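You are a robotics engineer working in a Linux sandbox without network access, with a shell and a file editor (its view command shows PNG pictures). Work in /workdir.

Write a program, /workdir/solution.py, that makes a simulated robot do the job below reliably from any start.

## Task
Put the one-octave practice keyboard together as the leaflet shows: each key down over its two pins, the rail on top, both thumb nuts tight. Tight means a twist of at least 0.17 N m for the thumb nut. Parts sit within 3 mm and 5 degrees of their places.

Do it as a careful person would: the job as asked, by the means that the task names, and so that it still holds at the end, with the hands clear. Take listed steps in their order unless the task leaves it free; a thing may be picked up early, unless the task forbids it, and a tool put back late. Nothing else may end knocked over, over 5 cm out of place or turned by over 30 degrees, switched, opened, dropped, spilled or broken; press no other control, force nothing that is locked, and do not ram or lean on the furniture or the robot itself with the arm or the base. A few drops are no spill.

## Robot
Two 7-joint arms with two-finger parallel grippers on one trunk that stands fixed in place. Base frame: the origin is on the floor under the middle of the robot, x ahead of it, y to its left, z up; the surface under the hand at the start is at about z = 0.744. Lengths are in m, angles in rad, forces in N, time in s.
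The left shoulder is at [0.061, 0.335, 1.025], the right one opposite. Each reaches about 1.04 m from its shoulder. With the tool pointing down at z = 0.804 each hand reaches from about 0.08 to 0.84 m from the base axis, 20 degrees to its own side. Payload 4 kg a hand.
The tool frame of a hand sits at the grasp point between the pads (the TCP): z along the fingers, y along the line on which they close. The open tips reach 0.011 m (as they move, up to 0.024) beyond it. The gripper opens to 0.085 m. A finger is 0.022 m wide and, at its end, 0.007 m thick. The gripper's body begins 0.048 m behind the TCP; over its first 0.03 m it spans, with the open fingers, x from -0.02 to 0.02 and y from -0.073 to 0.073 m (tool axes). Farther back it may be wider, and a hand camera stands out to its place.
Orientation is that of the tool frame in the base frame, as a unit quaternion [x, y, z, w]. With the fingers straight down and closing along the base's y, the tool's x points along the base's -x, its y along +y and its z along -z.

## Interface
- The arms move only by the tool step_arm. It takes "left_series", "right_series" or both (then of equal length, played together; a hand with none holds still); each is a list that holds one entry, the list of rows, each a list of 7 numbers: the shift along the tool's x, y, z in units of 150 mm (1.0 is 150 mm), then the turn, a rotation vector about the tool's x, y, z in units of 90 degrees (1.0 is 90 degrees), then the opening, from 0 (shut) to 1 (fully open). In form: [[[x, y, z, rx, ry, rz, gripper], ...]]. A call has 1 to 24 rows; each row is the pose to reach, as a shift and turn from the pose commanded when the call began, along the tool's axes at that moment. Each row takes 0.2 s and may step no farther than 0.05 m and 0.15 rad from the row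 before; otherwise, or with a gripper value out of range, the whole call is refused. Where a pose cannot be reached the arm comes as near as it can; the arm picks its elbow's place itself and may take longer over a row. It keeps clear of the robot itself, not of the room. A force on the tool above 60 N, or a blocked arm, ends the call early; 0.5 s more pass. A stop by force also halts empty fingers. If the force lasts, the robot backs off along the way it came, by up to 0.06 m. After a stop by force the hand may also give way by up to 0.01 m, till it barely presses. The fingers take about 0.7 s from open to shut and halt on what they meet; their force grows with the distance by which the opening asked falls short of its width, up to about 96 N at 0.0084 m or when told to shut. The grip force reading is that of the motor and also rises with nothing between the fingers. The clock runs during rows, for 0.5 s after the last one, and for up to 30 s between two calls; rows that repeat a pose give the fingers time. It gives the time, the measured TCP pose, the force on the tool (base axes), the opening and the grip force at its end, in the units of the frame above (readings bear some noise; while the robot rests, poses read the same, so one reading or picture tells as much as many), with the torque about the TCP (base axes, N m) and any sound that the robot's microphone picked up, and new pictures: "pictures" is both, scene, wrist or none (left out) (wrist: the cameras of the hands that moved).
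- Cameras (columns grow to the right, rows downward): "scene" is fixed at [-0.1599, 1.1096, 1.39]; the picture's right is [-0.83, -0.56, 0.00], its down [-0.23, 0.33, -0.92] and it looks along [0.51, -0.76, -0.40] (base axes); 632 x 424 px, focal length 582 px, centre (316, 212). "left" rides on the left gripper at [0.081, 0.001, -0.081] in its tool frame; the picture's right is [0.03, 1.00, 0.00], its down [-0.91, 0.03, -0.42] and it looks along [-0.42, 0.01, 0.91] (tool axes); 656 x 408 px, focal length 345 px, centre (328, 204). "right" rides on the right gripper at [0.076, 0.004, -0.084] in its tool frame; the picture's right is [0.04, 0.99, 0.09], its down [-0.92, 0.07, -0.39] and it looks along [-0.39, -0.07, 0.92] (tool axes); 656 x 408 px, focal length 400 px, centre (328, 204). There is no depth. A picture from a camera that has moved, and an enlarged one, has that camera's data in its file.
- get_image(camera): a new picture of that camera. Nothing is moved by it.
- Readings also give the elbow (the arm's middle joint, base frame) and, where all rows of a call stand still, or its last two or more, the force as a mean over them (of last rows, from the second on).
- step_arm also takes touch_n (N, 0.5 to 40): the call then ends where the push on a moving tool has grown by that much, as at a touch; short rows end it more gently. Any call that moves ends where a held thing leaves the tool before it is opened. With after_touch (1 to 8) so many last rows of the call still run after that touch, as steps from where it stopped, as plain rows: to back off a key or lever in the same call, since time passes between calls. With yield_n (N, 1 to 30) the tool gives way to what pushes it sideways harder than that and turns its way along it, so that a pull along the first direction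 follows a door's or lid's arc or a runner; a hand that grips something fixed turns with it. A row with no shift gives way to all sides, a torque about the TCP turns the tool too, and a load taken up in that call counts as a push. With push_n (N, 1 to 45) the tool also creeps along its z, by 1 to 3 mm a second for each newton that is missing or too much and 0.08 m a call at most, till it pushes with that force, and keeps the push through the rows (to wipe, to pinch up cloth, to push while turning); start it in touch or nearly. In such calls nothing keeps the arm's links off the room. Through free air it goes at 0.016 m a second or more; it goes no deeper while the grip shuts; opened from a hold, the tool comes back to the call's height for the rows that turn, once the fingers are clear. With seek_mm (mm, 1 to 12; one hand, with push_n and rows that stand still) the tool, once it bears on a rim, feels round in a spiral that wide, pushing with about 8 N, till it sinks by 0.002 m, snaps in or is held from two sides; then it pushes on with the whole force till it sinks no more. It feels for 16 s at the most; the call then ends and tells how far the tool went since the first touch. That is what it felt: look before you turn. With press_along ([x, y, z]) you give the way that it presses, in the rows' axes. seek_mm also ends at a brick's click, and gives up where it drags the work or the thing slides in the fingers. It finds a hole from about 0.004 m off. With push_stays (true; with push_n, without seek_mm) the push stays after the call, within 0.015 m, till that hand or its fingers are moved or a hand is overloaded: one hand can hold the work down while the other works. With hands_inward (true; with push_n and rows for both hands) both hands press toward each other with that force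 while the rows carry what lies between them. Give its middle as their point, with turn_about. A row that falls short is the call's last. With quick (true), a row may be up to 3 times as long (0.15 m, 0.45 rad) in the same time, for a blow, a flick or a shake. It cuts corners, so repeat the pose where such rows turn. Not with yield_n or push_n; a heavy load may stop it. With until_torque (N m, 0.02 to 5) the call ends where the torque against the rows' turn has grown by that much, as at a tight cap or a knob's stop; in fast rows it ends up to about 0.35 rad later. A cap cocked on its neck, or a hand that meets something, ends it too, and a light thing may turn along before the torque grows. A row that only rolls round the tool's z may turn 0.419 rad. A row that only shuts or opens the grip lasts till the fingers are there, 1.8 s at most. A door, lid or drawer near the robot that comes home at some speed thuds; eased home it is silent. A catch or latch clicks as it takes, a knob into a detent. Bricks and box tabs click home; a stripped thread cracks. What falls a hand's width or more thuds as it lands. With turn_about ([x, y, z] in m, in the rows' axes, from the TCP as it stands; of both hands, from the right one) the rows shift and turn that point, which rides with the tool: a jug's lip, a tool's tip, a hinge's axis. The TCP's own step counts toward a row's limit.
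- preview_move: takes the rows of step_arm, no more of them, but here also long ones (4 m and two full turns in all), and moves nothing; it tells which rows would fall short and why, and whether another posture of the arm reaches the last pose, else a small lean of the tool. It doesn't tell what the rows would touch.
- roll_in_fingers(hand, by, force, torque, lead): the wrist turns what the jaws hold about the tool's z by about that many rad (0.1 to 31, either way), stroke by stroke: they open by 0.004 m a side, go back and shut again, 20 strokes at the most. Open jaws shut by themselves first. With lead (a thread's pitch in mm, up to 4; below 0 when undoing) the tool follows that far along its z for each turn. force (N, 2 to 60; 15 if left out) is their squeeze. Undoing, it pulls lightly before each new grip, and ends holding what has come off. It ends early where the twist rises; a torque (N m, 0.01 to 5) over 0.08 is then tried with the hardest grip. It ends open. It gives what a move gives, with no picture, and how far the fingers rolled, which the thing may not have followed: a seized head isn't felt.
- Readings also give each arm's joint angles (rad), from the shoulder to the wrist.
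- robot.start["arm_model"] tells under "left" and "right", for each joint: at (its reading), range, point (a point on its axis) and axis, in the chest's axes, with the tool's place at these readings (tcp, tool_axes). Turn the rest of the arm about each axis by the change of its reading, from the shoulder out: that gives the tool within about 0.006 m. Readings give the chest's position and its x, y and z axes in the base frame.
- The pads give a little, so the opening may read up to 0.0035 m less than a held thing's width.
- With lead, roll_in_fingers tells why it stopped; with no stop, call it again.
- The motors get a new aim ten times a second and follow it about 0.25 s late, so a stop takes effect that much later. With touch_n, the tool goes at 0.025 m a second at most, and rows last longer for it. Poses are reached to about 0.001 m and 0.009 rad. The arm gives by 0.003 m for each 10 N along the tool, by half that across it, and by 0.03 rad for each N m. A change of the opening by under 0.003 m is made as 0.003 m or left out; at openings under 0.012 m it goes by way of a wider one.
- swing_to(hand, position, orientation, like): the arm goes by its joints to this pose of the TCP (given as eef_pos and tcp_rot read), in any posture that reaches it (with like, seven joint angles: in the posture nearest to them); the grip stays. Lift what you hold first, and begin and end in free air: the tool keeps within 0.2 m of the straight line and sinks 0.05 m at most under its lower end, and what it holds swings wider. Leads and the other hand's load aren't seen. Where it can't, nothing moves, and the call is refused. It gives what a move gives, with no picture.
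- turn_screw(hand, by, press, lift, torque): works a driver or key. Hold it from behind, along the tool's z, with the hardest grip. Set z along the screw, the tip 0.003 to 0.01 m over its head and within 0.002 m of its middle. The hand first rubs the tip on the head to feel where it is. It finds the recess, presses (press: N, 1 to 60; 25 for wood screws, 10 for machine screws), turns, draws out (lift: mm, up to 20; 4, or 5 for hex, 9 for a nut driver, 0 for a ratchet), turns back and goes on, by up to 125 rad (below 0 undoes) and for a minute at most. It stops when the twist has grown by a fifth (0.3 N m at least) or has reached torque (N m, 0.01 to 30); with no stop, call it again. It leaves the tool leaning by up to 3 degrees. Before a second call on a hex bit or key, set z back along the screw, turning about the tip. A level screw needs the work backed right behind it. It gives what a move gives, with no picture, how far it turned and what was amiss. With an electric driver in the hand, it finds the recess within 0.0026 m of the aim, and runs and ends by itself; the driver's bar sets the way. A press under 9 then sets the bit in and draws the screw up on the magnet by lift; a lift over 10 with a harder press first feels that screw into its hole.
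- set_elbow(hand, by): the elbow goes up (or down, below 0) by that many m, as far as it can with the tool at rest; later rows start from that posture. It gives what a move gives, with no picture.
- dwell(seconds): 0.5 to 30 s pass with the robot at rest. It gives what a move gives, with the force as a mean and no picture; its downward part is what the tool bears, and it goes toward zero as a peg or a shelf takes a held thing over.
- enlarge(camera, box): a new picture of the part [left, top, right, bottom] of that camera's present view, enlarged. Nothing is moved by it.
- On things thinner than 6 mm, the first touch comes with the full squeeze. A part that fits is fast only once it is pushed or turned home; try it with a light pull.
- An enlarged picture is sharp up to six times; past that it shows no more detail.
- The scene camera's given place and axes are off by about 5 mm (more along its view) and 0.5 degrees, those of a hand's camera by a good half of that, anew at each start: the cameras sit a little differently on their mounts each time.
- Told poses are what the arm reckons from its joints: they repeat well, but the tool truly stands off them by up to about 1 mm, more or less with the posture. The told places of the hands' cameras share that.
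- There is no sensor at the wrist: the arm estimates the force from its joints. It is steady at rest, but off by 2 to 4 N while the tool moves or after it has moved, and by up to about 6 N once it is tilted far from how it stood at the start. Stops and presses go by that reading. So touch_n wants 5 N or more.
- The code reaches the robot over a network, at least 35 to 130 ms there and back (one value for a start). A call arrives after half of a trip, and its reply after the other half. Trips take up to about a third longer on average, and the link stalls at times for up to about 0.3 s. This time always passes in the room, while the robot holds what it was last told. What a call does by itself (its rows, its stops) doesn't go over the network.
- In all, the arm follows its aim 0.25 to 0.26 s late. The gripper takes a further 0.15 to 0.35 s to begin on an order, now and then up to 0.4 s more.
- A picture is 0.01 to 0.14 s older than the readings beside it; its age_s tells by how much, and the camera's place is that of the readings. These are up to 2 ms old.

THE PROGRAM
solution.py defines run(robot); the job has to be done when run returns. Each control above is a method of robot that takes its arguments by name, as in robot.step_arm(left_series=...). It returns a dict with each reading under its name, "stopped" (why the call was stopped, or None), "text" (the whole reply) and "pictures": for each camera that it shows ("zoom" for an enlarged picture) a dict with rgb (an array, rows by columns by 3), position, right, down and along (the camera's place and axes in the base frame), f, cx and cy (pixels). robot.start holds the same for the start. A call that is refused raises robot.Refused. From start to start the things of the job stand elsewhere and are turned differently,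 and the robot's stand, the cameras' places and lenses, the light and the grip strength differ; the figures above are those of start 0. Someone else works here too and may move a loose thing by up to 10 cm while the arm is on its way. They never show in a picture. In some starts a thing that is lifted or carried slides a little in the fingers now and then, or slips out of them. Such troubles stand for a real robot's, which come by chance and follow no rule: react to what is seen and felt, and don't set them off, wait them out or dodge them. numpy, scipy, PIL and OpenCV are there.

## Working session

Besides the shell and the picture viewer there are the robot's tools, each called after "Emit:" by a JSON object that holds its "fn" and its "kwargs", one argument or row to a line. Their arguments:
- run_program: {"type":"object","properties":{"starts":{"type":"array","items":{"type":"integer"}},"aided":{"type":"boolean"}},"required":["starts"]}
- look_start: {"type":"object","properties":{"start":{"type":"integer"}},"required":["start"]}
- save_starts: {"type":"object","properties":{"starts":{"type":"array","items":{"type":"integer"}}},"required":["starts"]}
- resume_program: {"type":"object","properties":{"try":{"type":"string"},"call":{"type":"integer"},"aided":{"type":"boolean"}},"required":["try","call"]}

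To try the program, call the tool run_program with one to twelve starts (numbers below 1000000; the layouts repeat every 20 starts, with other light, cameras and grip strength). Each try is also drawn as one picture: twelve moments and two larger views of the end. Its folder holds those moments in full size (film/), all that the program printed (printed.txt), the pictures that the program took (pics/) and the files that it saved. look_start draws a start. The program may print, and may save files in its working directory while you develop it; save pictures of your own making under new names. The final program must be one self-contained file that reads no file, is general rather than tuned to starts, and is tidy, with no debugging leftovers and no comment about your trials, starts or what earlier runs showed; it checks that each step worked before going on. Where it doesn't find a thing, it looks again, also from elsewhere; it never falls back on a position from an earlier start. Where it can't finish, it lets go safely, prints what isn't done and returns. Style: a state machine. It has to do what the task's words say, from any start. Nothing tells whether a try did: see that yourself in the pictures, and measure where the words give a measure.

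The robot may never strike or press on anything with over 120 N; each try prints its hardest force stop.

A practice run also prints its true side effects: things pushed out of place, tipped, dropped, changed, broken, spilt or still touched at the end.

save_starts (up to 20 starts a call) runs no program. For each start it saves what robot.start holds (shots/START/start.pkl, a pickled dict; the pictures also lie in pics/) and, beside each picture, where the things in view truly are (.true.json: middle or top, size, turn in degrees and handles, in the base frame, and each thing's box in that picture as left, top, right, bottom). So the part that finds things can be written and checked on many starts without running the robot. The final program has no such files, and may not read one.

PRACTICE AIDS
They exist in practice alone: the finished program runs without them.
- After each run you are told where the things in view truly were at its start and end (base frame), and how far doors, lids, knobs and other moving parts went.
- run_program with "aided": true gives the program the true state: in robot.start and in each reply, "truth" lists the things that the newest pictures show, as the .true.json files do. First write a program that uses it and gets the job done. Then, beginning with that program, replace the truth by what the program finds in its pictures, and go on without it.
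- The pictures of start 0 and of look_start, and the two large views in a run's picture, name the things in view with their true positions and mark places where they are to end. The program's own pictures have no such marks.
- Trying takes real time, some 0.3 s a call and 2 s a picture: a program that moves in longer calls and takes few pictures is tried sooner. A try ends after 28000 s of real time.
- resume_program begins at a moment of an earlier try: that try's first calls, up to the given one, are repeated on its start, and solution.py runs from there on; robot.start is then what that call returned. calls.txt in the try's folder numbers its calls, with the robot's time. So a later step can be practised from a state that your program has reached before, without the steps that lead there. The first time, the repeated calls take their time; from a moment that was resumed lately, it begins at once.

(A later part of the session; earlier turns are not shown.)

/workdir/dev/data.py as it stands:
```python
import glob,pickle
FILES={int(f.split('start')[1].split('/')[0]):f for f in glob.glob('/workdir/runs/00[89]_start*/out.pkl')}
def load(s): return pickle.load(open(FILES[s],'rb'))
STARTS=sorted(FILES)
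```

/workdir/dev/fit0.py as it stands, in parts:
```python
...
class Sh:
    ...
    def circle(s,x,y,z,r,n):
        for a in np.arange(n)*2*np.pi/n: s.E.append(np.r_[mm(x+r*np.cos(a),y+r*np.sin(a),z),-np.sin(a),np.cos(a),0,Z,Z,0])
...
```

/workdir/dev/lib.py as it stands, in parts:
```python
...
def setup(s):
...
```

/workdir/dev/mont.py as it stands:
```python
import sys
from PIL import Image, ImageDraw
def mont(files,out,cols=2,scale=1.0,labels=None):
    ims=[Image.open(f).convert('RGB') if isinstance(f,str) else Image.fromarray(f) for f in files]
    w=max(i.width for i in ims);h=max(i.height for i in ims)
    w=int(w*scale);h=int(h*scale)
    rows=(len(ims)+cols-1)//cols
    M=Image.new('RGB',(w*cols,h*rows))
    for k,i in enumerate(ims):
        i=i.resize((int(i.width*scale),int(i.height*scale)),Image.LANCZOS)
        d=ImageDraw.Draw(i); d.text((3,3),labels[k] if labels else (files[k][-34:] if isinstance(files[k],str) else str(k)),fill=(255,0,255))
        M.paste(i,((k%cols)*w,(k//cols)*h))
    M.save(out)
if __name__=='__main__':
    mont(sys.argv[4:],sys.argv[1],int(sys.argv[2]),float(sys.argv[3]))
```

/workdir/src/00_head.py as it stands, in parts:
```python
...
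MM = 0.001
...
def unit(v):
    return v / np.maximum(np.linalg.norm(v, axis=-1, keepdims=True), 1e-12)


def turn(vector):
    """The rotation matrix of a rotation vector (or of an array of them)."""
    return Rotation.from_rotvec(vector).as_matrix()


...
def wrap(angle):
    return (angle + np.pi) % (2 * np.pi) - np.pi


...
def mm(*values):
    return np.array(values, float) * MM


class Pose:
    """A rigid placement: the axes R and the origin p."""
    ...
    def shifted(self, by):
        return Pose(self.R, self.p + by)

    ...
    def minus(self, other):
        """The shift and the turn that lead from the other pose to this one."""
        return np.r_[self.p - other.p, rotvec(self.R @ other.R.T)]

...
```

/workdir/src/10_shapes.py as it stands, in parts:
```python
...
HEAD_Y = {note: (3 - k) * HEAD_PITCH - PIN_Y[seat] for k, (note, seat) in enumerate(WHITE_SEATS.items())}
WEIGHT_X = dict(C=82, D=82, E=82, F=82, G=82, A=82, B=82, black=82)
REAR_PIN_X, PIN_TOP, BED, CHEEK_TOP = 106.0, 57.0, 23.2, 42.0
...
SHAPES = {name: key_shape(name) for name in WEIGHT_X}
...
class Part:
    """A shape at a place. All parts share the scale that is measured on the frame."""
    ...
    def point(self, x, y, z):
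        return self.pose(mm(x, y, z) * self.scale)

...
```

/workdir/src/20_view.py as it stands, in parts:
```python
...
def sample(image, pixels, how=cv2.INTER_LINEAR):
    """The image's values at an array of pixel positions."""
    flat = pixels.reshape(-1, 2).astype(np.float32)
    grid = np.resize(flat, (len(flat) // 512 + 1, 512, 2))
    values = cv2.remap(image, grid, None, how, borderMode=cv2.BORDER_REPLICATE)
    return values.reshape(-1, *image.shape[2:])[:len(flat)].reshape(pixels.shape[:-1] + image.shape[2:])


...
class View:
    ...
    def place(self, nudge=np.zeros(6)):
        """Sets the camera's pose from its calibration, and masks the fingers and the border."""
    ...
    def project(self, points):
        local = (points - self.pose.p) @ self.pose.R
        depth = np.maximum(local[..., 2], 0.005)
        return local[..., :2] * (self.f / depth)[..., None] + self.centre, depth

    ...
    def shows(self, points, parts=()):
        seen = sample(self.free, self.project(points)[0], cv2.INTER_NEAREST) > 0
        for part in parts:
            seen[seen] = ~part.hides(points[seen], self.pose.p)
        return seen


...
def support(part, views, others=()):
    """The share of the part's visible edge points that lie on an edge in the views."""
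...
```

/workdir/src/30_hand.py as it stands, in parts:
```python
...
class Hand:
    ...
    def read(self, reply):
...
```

View /workdir/pics/a.png

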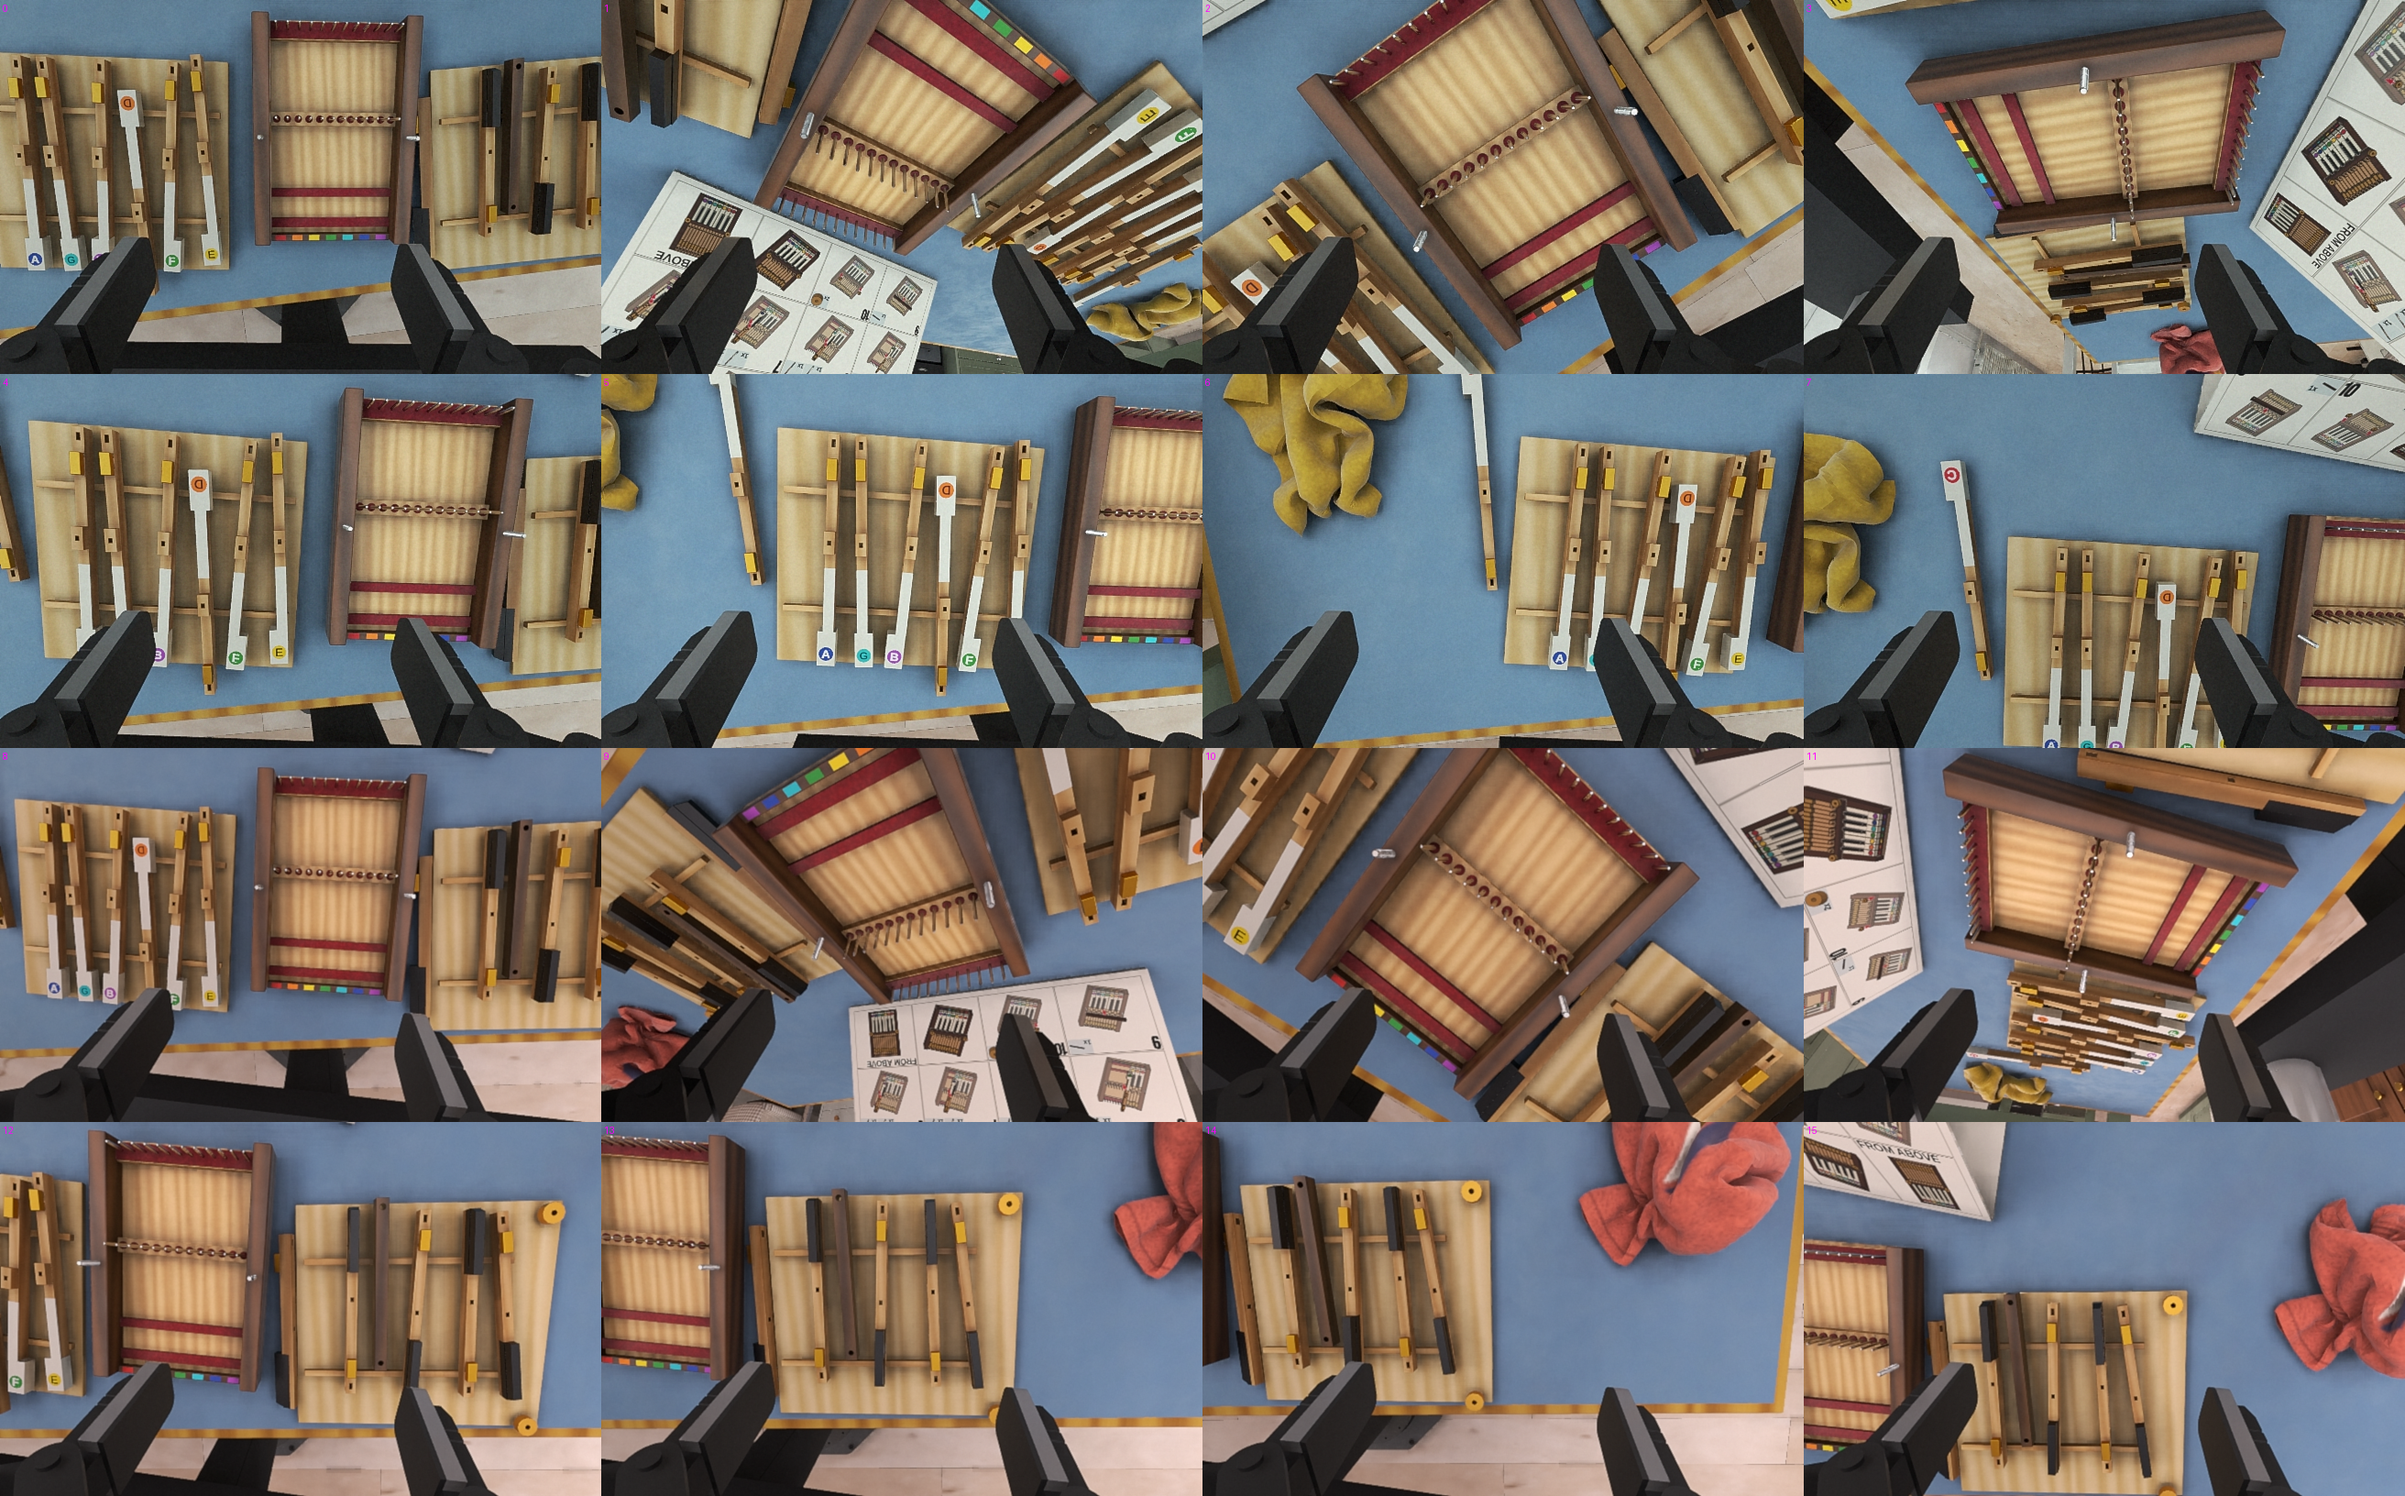

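```bash
cd /workdir && cat >> dev/lib.py <<'EOF'
def calibrated(s):
    V,cams,T=setup(s);c=pickle.load(open('/workdir/dev/cal.pkl','rb'))[s]
    for n in cams: cams[n].error=Pose(*c[1][n])
    for v in V: v.place()
    return V,cams,T,Part('frame',Pose(*c[0][:2]),c[0][2])
def true_part(t,k,name=None):
    off={'white key':17,'black key':-5.5,'key rail':0,'thumb nut':0}[t['name']]
    nm={'white key':'D','black key':'black','key rail':'rail','thumb nut':'nut'}[t['name']]
    R=turn(Z*np.radians(t['yaw']+(0 if nm=='rail' else 90)))
    return Part(name or nm,Pose(R,np.array(t['centre'])-Z*t['size'][2]/2+R@mm(off,0,0)*k),k)
EOF
cat > dev/t_w.py <<'EOF'
exec(open('dev/lib.py').read())
rows={}
strips=[]
for s in [0,3,4,5,6,7,9,10,13,16]:
    V,cams,T,f=calibrated(s)
    W=[v for v in V if v.hand=='left' and v.tag in('survey','extra')]
    for t in T:
        if t['name']!='white key' or t['tilt']>2: continue
        p=fit(true_part(t,f.scale),W,[2,2,1.5,1,1],(3,3,2,5,5,30))
        cols=[]
        for v in W:
            pts=np.array([p.point(-135.7+dx,dy,15.1) for dx in np.arange(-5,6) for dy in np.arange(-6,7)])
            if v.shows(pts).all():
                c=sample(v.image,v.project(pts)[0]);w=sample(v.image,v.project(p.point(-115,0,15.1))[0])
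                c=c/w;sat=c.max(1)-c.min(1);cols.append(c[np.argsort(-sat)[:30]].mean(0))
        if not cols: continue
        c=np.mean(cols,0);h=cv2.cvtColor(np.float32(c)[None,None],cv2.COLOR_RGB2HSV)[0,0,0]
        note=min(zip('CDEFGAB',[355,22,52,125,180,222,290]),key=lambda a:abs(wrap(np.radians(a[1]-h))))[0]
        p=fit(Part(note,p.pose,p.scale),W,[1.5,1,1],(3,3,2,5,5,30))
        xs=np.arange(55,115,.25);pts=np.array([p.point(x,0,22.5) for x in xs])
        vs=[v for v in W if v.shows(pts).all()]
        if not vs: continue
        v=min(vs,key=lambda v:np.linalg.norm((v.pose.p-pts[120])[:2]))
        g=np.array([[p.point(x,y,22.5) for x in xs] for y in np.arange(-8,8,.25)])
        rows.setdefault(note,[]).append((s,round(float(h)),c.round(2),np.uint8(sample(v.image,v.project(g)[0]))))
im=np.zeros((64*10,240*7,3),np.uint8)
for j,n in enumerate('CDEFGAB'):
    print(n,[r[:2] for r in rows[n]],np.mean([r[2] for r in rows[n]],0),np.std([r[2] for r in rows[n]],0))
    for i,r in enumerate(rows[n][:10]): im[i*64:i*64+64,j*240:j*240+240]=r[3]
im[::64]=0
for x in range(0,240*7,40): im[:,x+20][::4]=(0,0,255)
mont([im],'pics/a.png',1)
EOF
python dev/t_w.py
```

```text
C [(0, 354), (3, 7), (4, 359), (5, 356), (6, 3), (7, 358), (9, 3), (10, 360), (16, 354)] [0.85 0.42 0.42] [0.03 0.07 0.08]
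D [(0, 28), (3, 32), (4, 31), (6, 30), (7, 28), (9, 34), (10, 31), (13, 31), (16, 22)] [0.93 0.6  0.28] [0.04 0.06 0.09]
E [(0, 54), (3, 59), (4, 55), (5, 50), (6, 54), (7, 53), (9, 56), (10, 54), (13, 58), (16, 51)] [0.95 0.89 0.29] [0.02 0.03 0.09]
F [(0, 125), (3, 138), (4, 129), (5, 122), (6, 125), (7, 132), (9, 131), (10, 126), (13, 138), (16, 125)] [0.39 0.71 0.44] [0.08 0.05 0.07]
G [(0, 183), (3, 196), (4, 187), (5, 185), (6, 188), (7, 188), (9, 187), (10, 188), (13, 199), (16, 185)] [0.31 0.81 0.91] [0.06 0.04 0.06]
A [(0, 226), (3, 233), (4, 229), (5, 228), (6, 228), (7, 228), (9, 230), (10, 228), (13, 235), (16, 227)] [0.33 0.41 0.77] [0.06 0.06 0.04]
B [(0, 284), (3, 296), (4, 289), (5, 286), (6, 293), (7, 286), (9, 299), (10, 292), (13, 297), (16, 282)] [0.77 0.5  0.82] [0.03 0.07 0.03]
```

View /workdir/pics/a.png

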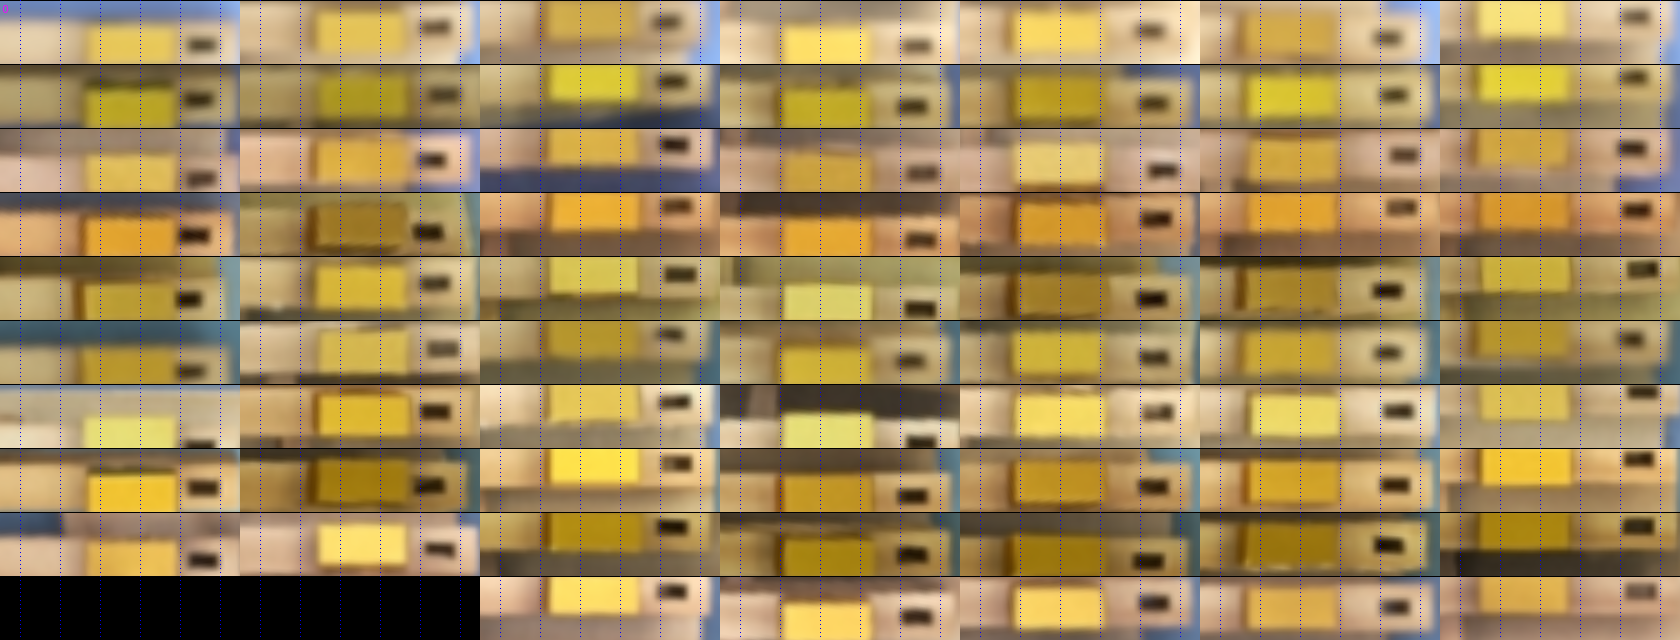

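```bash
cd /workdir && python - <<'EOF'
import re
s=open('src/10_shapes.py').read()
s=s.replace('WEIGHT_X = dict(C=82, D=82, E=82, F=82, G=82, A=82, B=82, black=82)','WEIGHT_X = dict(C=87.6, D=85.6, E=83.7, F=81.8, G=79.8, A=77.9, B=75.9, black=82.0)\nSTICKER_HUE = dict(C=359, D=30, E=54, F=129, G=189, A=229, B=290)')
open('src/10_shapes.py','w').write(s)
EOF
cat > dev/t_lab.py <<'EOF'
exec(open('dev/lib.py').read())
S=[int(a) for a in sys.argv[1:]] or STARTS
out={};rows=[];strips=[]
for s in S:
    V,cams,T,f=calibrated(s);P=[]
    for t in T:
        if t['name'] not in('white key','black key','key rail','thumb nut') or t['tilt']>4: continue
        W=[v for v in V if v.tag in('survey','extra','find')]
        p=true_part(t,f.scale)
        if t['name']=='white key':
            cols=[]
            for v in W:
                pts=np.array([p.point(-135.7+dx,dy,15.1) for dx in np.arange(-5,6) for dy in np.arange(-6,7)])
                if v.shows(pts).all():
                    c=sample(v.image,v.project(pts)[0]);w=sample(v.image,v.project(p.point(-115,0,15.1))[0])
                    c=c/w;sat=c.max(1)-c.min(1);cols.append(c[np.argsort(-sat)[:30]].mean(0))
            if not cols: continue
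            c=np.median(cols,0);h=cv2.cvtColor(np.float32(c)[None,None],cv2.COLOR_RGB2HSV)[0,0,0]
            note=min(STICKER_HUE,key=lambda a:abs(wrap(np.radians(STICKER_HUE[a]-h))))
            p=Part(note,p.pose.shifted(-p.pose.R[:,1]*HEAD_Y[note]*MM),p.scale)
        q=fit(p,W,[2,2,1.5,1,1],(2,2,2,20,20,20),[f])
        su=support(q,W,[f]);P.append(q)
        if su<.6 or np.abs(q.pose.minus(p.pose)[:3]).max()>.002: print(s,q.name,q.pose.minus(p.pose)*1000,round(su,2))
        if q.name=='black':
            xs=np.arange(55,115,.25);pts=np.array([q.point(x,0,22.5) for x in xs])
            vs=[v for v in W if v.shows(pts).all()]
            if vs:
                v=min(vs,key=lambda v:np.linalg.norm((v.pose.p-pts[120])[:2]))
                g=np.array([[q.point(x,y,22.5) for x in xs] for y in np.arange(-8,8,.25)])
                strips.append(np.uint8(sample(v.image,v.project(g)[0])))
    out[s]=[(p.name,p.pose.R,p.pose.p) for p in P]
    for vi,v in enumerate(V):
        if v.tag=='leaf':continue
        for p in P+[f]:
            sp=p.shape.spots;pts=p.pose(sp[:,:3]*p.scale);n=sp[:,3:6]@p.pose.R.T
            ok=(unit(v.pose.p-pts)*n).sum(1)>.45
            ok&=v.shows(pts,P+[f])
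            if not ok.any():continue
            c=sample(v.image,v.project(pts[ok])[0])
            for ci,m,ni in zip(c,sp[ok,6],n[ok]): rows.append([s,v.hand=='right',vi,list(SHAPES).index(p.name),m,ni[2],v.level,*ci])
pickle.dump(out,open('dev/parts.pkl','wb'));np.save('dev/lab.npy',np.array(rows))
mont(strips[:70],'pics/a.png',7)
EOF
python dev/t_lab.py 0 3 4 5 6 7 9 10 12 13 16 19 40 42
```

```text
10 F [ 1.22  0.35 -2.11 -5.74 -0.74  1.4 ] 0.8
10 G [ 0.94  0.34 -2.12  1.68  1.08  4.91] 0.76
13 black [-0.65 -0.06  2.07  3.43  2.53 -0.73] 0.82
13 black [-0.28  0.25  2.14 -1.51  1.36  2.17] 0.83
13 black [-1.07  0.13  2.01 -2.22  2.22  0.72] 0.84
13 rail [-0.72 -0.25  2.2   5.94  0.   -3.08] 0.82
19 nut [ 1.09 -0.95 -2.16 -2.97  6.92  0.59] 0.71
```

View /workdir/pics/a.png

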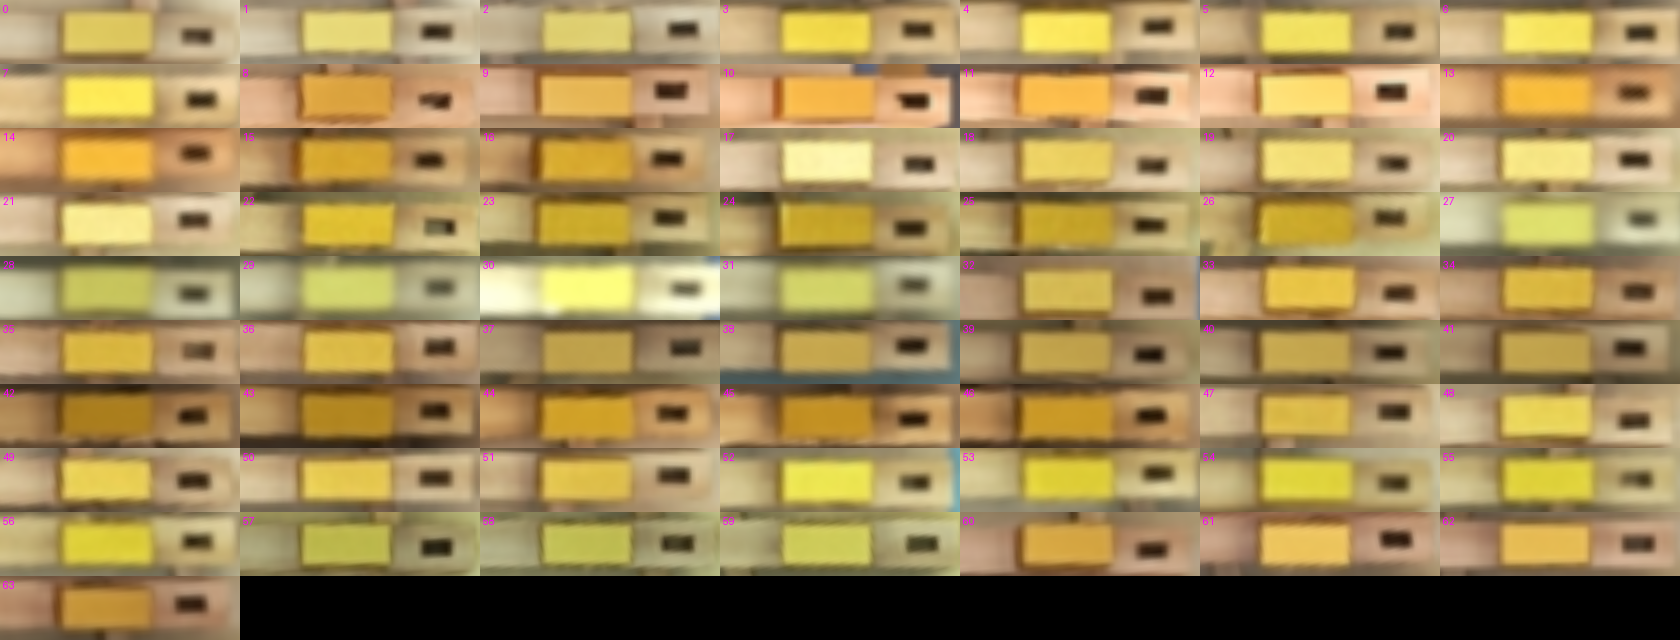

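```bash
cd /workdir && cat > dev/t_col.py <<'EOF'
exec(open('dev/lib.py').read())
A=np.load('dev/lab.npy');A=A[A[:,5]>.5]
L=np.log(A[:,7:]+12);F=np.c_[L[:,0]-L[:,1],L[:,2]-L[:,1],L[:,:2].mean(1)]
names='WOOD WHITE BLACK BROWN BRASS FELT HOLE'.split()
cam=A[:,0]*2+A[:,1]
for c in np.unique(cam):
    print(int(c//2),int(c%2),' '.join('%s %s'%(names[m],np.median(F[(cam==c)&(A[:,4]==m)],0)) for m in range(6) if ((cam==c)&(A[:,4]==m)).any()))
G=F.copy()
for c in np.unique(cam): G[cam==c]-=np.median(F[(cam==c)&(A[:,4]==0)&(A[:,3]==10)],0)
for m in range(7):
    k=A[:,4]==m
    print(names[m],k.sum(),F[k].mean(0),F[k].std(0),'lev',(F[k,2]-np.log(A[k,6]+12)).mean().round(2),(F[k,2]-np.log(A[k,6]+12)).std().round(2),'|',G[k].mean(0),G[k].std(0))
im=np.full((700,1400,3),255,np.uint8);cols=[(200,150,80),(150,150,255),(0,0,0),(110,60,20),(230,210,0),(200,0,0),(0,160,0)]
for i in np.random.permutation(len(A))[:25000]:
    cv2.circle(im,(int(250+G[i,0]*450),int(350-G[i,1]*350)),1,cols[int(A[i,4])],-1)
    cv2.circle(im,(int(1250+G[i,2]*280),int(350-G[i,1]*350)),1,cols[int(A[i,4])],-1)
mont([im],'pics/a.png',1)
# is exposure per view?
for c in np.unique(cam)[:8]:
    print([float(np.median(F[k,2]).round(2)) for vi in range(17) for k in [(cam==c)&(A[:,4]==0)&(A[:,3]==10)&(A[:,2]==vi)] if k.sum()>3])
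EOF
python dev/t_col.py
```

```text
0 0 WOOD [ 0.12 -0.22  5.39] WHITE [-0.    0.    5.57] BLACK [-0.02  0.02  4.49] BROWN [ 0.16 -0.06  5.01] BRASS [ 0.14 -0.71  5.44] FELT [0.69 0.13 4.69]
0 1 WOOD [ 0.09 -0.2   5.3 ] WHITE [-0.05  0.01  5.47] BLACK [-0.08  0.06  4.59] BROWN [ 0.12 -0.05  4.81] BRASS [ 0.1  -0.68  5.34] FELT [0.66 0.17 4.53]
3 0 WOOD [ 0.13 -0.36  5.28] WHITE [-0.    0.02  5.5 ] BLACK [-0.02  0.09  4.39] BROWN [ 0.17 -0.07  4.88] BRASS [ 0.11 -1.22  5.34] FELT [0.73 0.02 4.58]
3 1 WOOD [ 0.15 -0.28  5.37] WHITE [0.03 0.01 5.55] BLACK [0.01 0.09 4.55] BROWN [ 0.2  -0.1   4.86] BRASS [ 0.12 -0.98  5.42] FELT [ 0.71 -0.01  4.53]
4 0 WOOD [ 0.19 -0.22  5.28] WHITE [0.06 0.06 5.48] BLACK [0.04 0.09 4.5 ] BROWN [ 0.22 -0.05  4.88] BRASS [ 0.2  -0.8   5.35] FELT [ 0.85 -0.1   4.46]
4 1 WOOD [ 0.22 -0.25  5.32] WHITE [ 0.09 -0.02  5.45] BLACK [0.05 0.03 4.49] BROWN [ 0.28 -0.1   4.79] BRASS [ 0.27 -0.81  5.33] FELT [0.9  0.01 4.47]
5 0 WOOD [ 0.25 -0.36  5.26] WHITE [ 0.06 -0.06  5.53] BLACK [ 0.04 -0.    4.3 ] BROWN [ 0.25 -0.12  4.77] BRASS [ 0.28 -1.05  5.36] FELT [0.75 0.1  4.48]
5 1 WOOD [ 0.19 -0.34  5.28] WHITE [ 0.   -0.04  5.56] BLACK [-0.01  0.03  4.38] BROWN [ 0.2  -0.09  4.71] BRASS [ 0.23 -1.08  5.2 ] FELT [0.73 0.09 4.45]
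6 0 WOOD [ 0.15 -0.41  5.26] WHITE [-0.   -0.08  5.45] BLACK [-0.02 -0.05  4.48] BROWN [ 0.23 -0.23  4.87] BRASS [ 0.15 -0.95  5.32] FELT [0.86 0.05 4.62]
6 1 WOOD [ 0.12 -0.22  5.36] WHITE [-0.01  0.03  5.54] BLACK [-0.02  0.05  4.59] BROWN [ 0.19 -0.08  4.94] BRASS [ 0.13 -0.72  5.38] FELT [0.89 0.2  4.63]
7 0 WOOD [ 0.13 -0.33  5.26] WHITE [-0.03 -0.03  5.46] BLACK [-0.06  0.04  4.45] BROWN [ 0.17 -0.1   4.81] BRASS [ 0.16 -1.03  5.28] FELT [0.68 0.16 4.48]
7 1 WOOD [ 0.12 -0.34  5.29] WHITE [-0.05 -0.06  5.5 ] BLACK [-0.09  0.02  4.39] BROWN [ 0.16 -0.11  4.67] BRASS [ 0.17 -1.18  5.33] FELT [0.73 0.19 4.38]
9 0 WOOD [ 0.13 -0.23  5.41] WHITE [-0.02  0.01  5.55] BLACK [0.02 0.03 4.62] BROWN [ 0.19 -0.08  4.97] BRASS [ 0.12 -0.71  5.47] FELT [0.77 0.14 4.68]
9 1 WOOD [ 0.02 -0.21  5.42] WHITE [-0.   -0.01  5.54] BLACK [-0.08  0.06  4.63] BROWN [ 0.09 -0.09  4.83] BRASS [ 0.02 -0.66  5.45] FELT [0.62 0.05 4.6 ]
10 0 WOOD [ 0.19 -0.38  5.32] WHITE [ 0.02 -0.05  5.55] BLACK [-0.    0.    4.45] BROWN [ 0.23 -0.13  4.87] BRASS [ 0.19 -1.16  5.41] FELT [0.9  0.1  4.54]
10 1 WOOD [ 0.19 -0.25  5.23] WHITE [0.04 0.03 5.4 ] BLACK [0.02 0.08 4.44] BROWN [ 0.22 -0.05  4.73] BRASS [ 0.2  -0.96  5.31] FELT [0.82 0.13 4.41]
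12 0 WOOD [ 0.17 -0.18  5.07] WHITE [0.   0.01 5.35] BLACK [-0.02  0.04  4.26] BROWN [ 0.19 -0.09  4.5 ] BRASS [ 0.19 -0.55  5.22] FELT [0.75 0.12 4.19]
12 1 WOOD [ 0.13 -0.27  5.14] WHITE [-0.01 -0.06  5.42] BLACK [-0.03 -0.02  4.29] BROWN [ 0.15 -0.18  4.47] BRASS [ 0.19 -0.69  5.17] FELT [ 0.75 -0.02  4.24]
13 0 WOOD [ 0.21 -0.55  5.08] WHITE [ 0.   -0.06  5.4 ] BLACK [0.01 0.01 4.2 ] BROWN [ 0.22 -0.15  4.56] BRASS [ 0.21 -1.6   5.09] FELT [0.76 0.03 4.29]
13 1 WOOD [ 0.25 -0.41  5.17] WHITE [ 0.05 -0.09  5.44] BLACK [ 0.05 -0.02  4.22] BROWN [ 0.26 -0.13  4.53] BRASS [ 0.28 -1.19  5.18] FELT [0.76 0.11 4.26]
16 0 WOOD [ 0.18 -0.22  5.32] WHITE [-0.    0.    5.58] BLACK [-0.    0.09  4.42] BROWN [ 0.21 -0.11  4.72] BRASS [ 0.23 -0.72  5.35] FELT [ 0.8  -0.03  4.48]
16 1 WOOD [ 0.11 -0.28  5.32] WHITE [-0.02  0.01  5.53] BLACK [-0.06  0.06  4.45] BROWN [ 0.18 -0.13  4.64] BRASS [ 0.17 -0.87  5.32] FELT [ 0.76 -0.1   4.41]
19 0 WOOD [ 0.18 -0.23  5.14] WHITE [0.03 0.03 5.35] BLACK [0.02 0.1  4.09] BROWN [0.24 0.01 4.65] BRASS [ 0.2  -0.91  5.16] FELT [0.86 0.34 4.4 ]
19 1 WOOD [ 0.09 -0.32  5.35] WHITE [-0.04 -0.05  5.53] BLACK [-0.07  0.06  4.4 ] BROWN [ 0.15 -0.1   4.78] BRASS [ 0.09 -1.19  5.35] FELT [0.85 0.18 4.54]
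40 0 WOOD [ 0.14 -0.3   5.22] WHITE [-0.    0.    5.44] BROWN [ 0.23 -0.12  4.89] BRASS [ 0.14 -0.83  5.27] FELT [0.85 0.04 4.61]
40 1 WOOD [ 0.06 -0.35  5.26] WHITE [-0.08 -0.06  5.46] BLACK [-0.09  0.01  4.49] BROWN [ 0.12 -0.17  4.86] BRASS [ 0.06 -0.86  5.33] FELT [ 0.83 -0.03  4.56]
42 0 WOOD [ 0.15 -0.21  5.2 ] WHITE [-0.05  0.03  5.47] BLACK [-0.05  0.08  4.24] BROWN [ 0.16 -0.04  4.7 ] BRASS [ 0.21 -0.73  5.25] FELT [0.69 0.24 4.48]
42 1 WOOD [ 0.22 -0.23  5.23] WHITE [0.04 0.02 5.44] BLACK [0.01 0.08 4.29] BROWN [ 0.26 -0.07  4.66] BRASS [ 0.3  -0.84  5.17] FELT [0.85 0.23 4.42]
WOOD 8684 [ 0.16 -0.29  5.25] [0.06 0.09 0.15] lev 0.12 0.13 | [-0.01 -0.01  0.09] [0.04 0.09 0.15]
WHITE 5786 [ 0.   -0.01  5.48] [0.04 0.04 0.08] lev 0.36 0.12 | [-0.16  0.26  0.3 ] [0.04 0.06 0.12]
BLACK 2790 [-0.02  0.04  4.44] [0.05 0.04 0.22] lev -0.7 0.2 | [-0.19  0.33 -0.7 ] [0.03 0.06 0.22]
BROWN 2972 [ 0.19 -0.1   4.76] [0.08 0.07 0.19] lev -0.37 0.16 | [ 0.02  0.18 -0.39] [0.07 0.06 0.16]
BRASS 3149 [ 0.17 -0.89  5.3 ] [0.08 0.24 0.15] lev 0.16 0.14 | [ 0.   -0.6   0.14] [0.06 0.24 0.16]
FELT 2279 [0.75 0.09 4.47] [0.15 0.11 0.2 ] lev -0.66 0.16 | [ 0.59  0.37 -0.69] [0.15 0.09 0.16]
HOLE 2169 [ 0.27 -0.49  4.17] [0.1  0.19 0.41] lev -0.96 0.39 | [ 0.1  -0.21 -0.99] [0.07 0.18 0.39]
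[5.35, 5.32, 5.35, 5.31, 5.33, 5.5, 5.49]
[5.15, 5.19, 5.18, 5.23, 5.25, 5.41]
[5.28, 5.23, 5.31, 5.31, 5.29, 5.41, 5.29]
[5.28, 5.25, 5.24, 5.14, 5.28, 5.47]
[5.17, 5.12, 5.12, 5.08, 5.16, 5.13, 5.3]
[5.09, 5.04, 5.15, 5.08, 4.99]
[5.22, 5.1, 5.15, 5.04, 5.12, 5.39, 5.4]
[5.15, 5.01, 5.07, 5.19, 5.09]
```

View /workdir/pics/a.png

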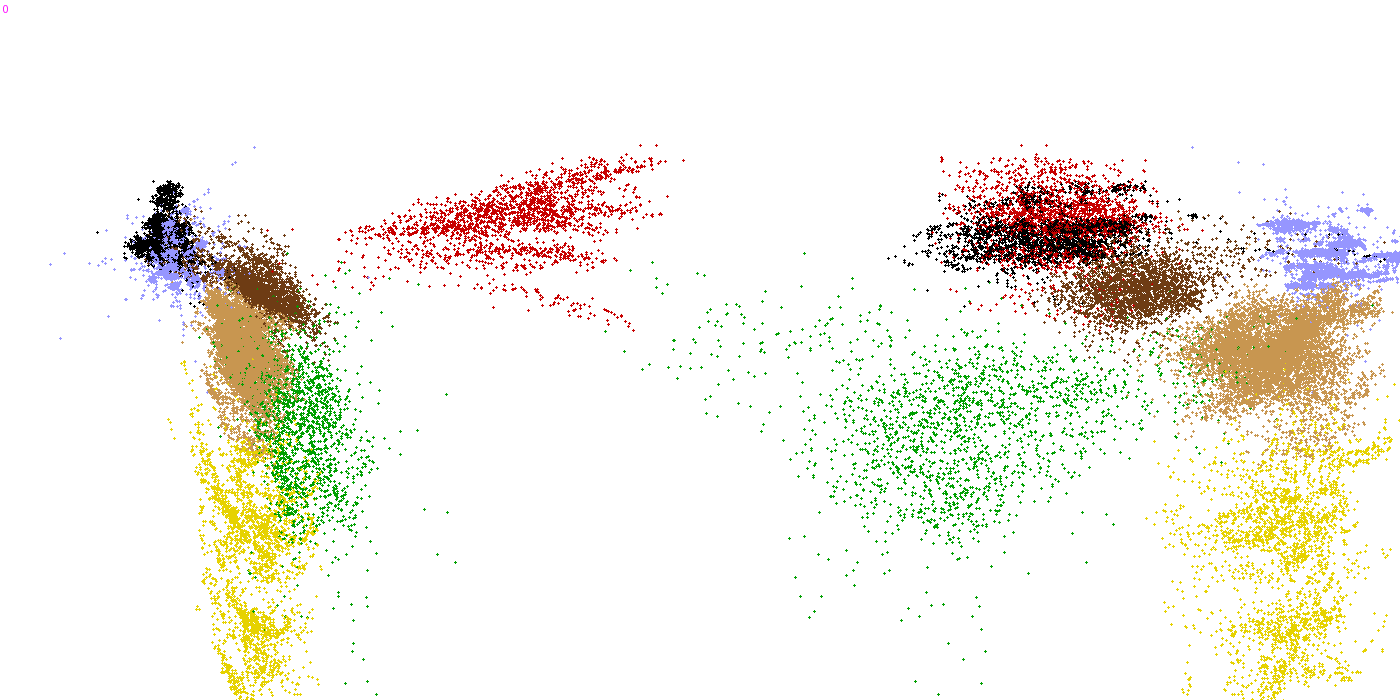

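```bash
cd /workdir && cat > dev/t_mat.py <<'EOF'
exec(open('dev/lib.py').read())
LOOKS=np.array([
 [0.16,-0.30,5.20, .07,.11,.20],
 [0.0,-0.01,5.45, .05,.05,.16],
 [-0.02,0.03,4.20, .06,.07,.42],
 [0.20,-0.11,4.65, .08,.08,.27],
 [0.18,-0.98,5.28, .09,.27,.20],
 [0.75,0.07,4.40, .17,.13,.30],
 [0.27,-0.50,4.20, .11,.20,.42],
 [-0.28,0.2,4.9, .13,.11,.3]])
def mats(image):
    r,g,b=np.log(image+12).transpose(2,0,1)
    F=np.stack([r-g,b-g,(r+g)/2],-1)
    L=np.stack([(1+(((F-m[:3])/m[3:])**2).sum(-1)/8)**-5.5/m[3:].prod()**.6 for m in np.float32(LOOKS)],-1)
    return L/L.sum(-1,keepdims=True)
cols=np.array([(200,150,80),(255,255,255),(0,0,0),(150,0,200),(255,255,0),(255,0,0),(0,120,0),(60,90,255)])
ims=[]
for s in [int(a) for a in sys.argv[1:]]:
    V,cams,T=setup(s)
    for v in (V[4],V[12]):
        t=time.time();M=mats(v.image);t=time.time()-t
        ims+=[v.rgb,np.uint8(M@cols)]
print(t)
mont(ims,'pics/a.png',4,.72)
EOF
python dev/t_mat.py 12 13 18 42 9
```

```text
0.059040069580078125
```

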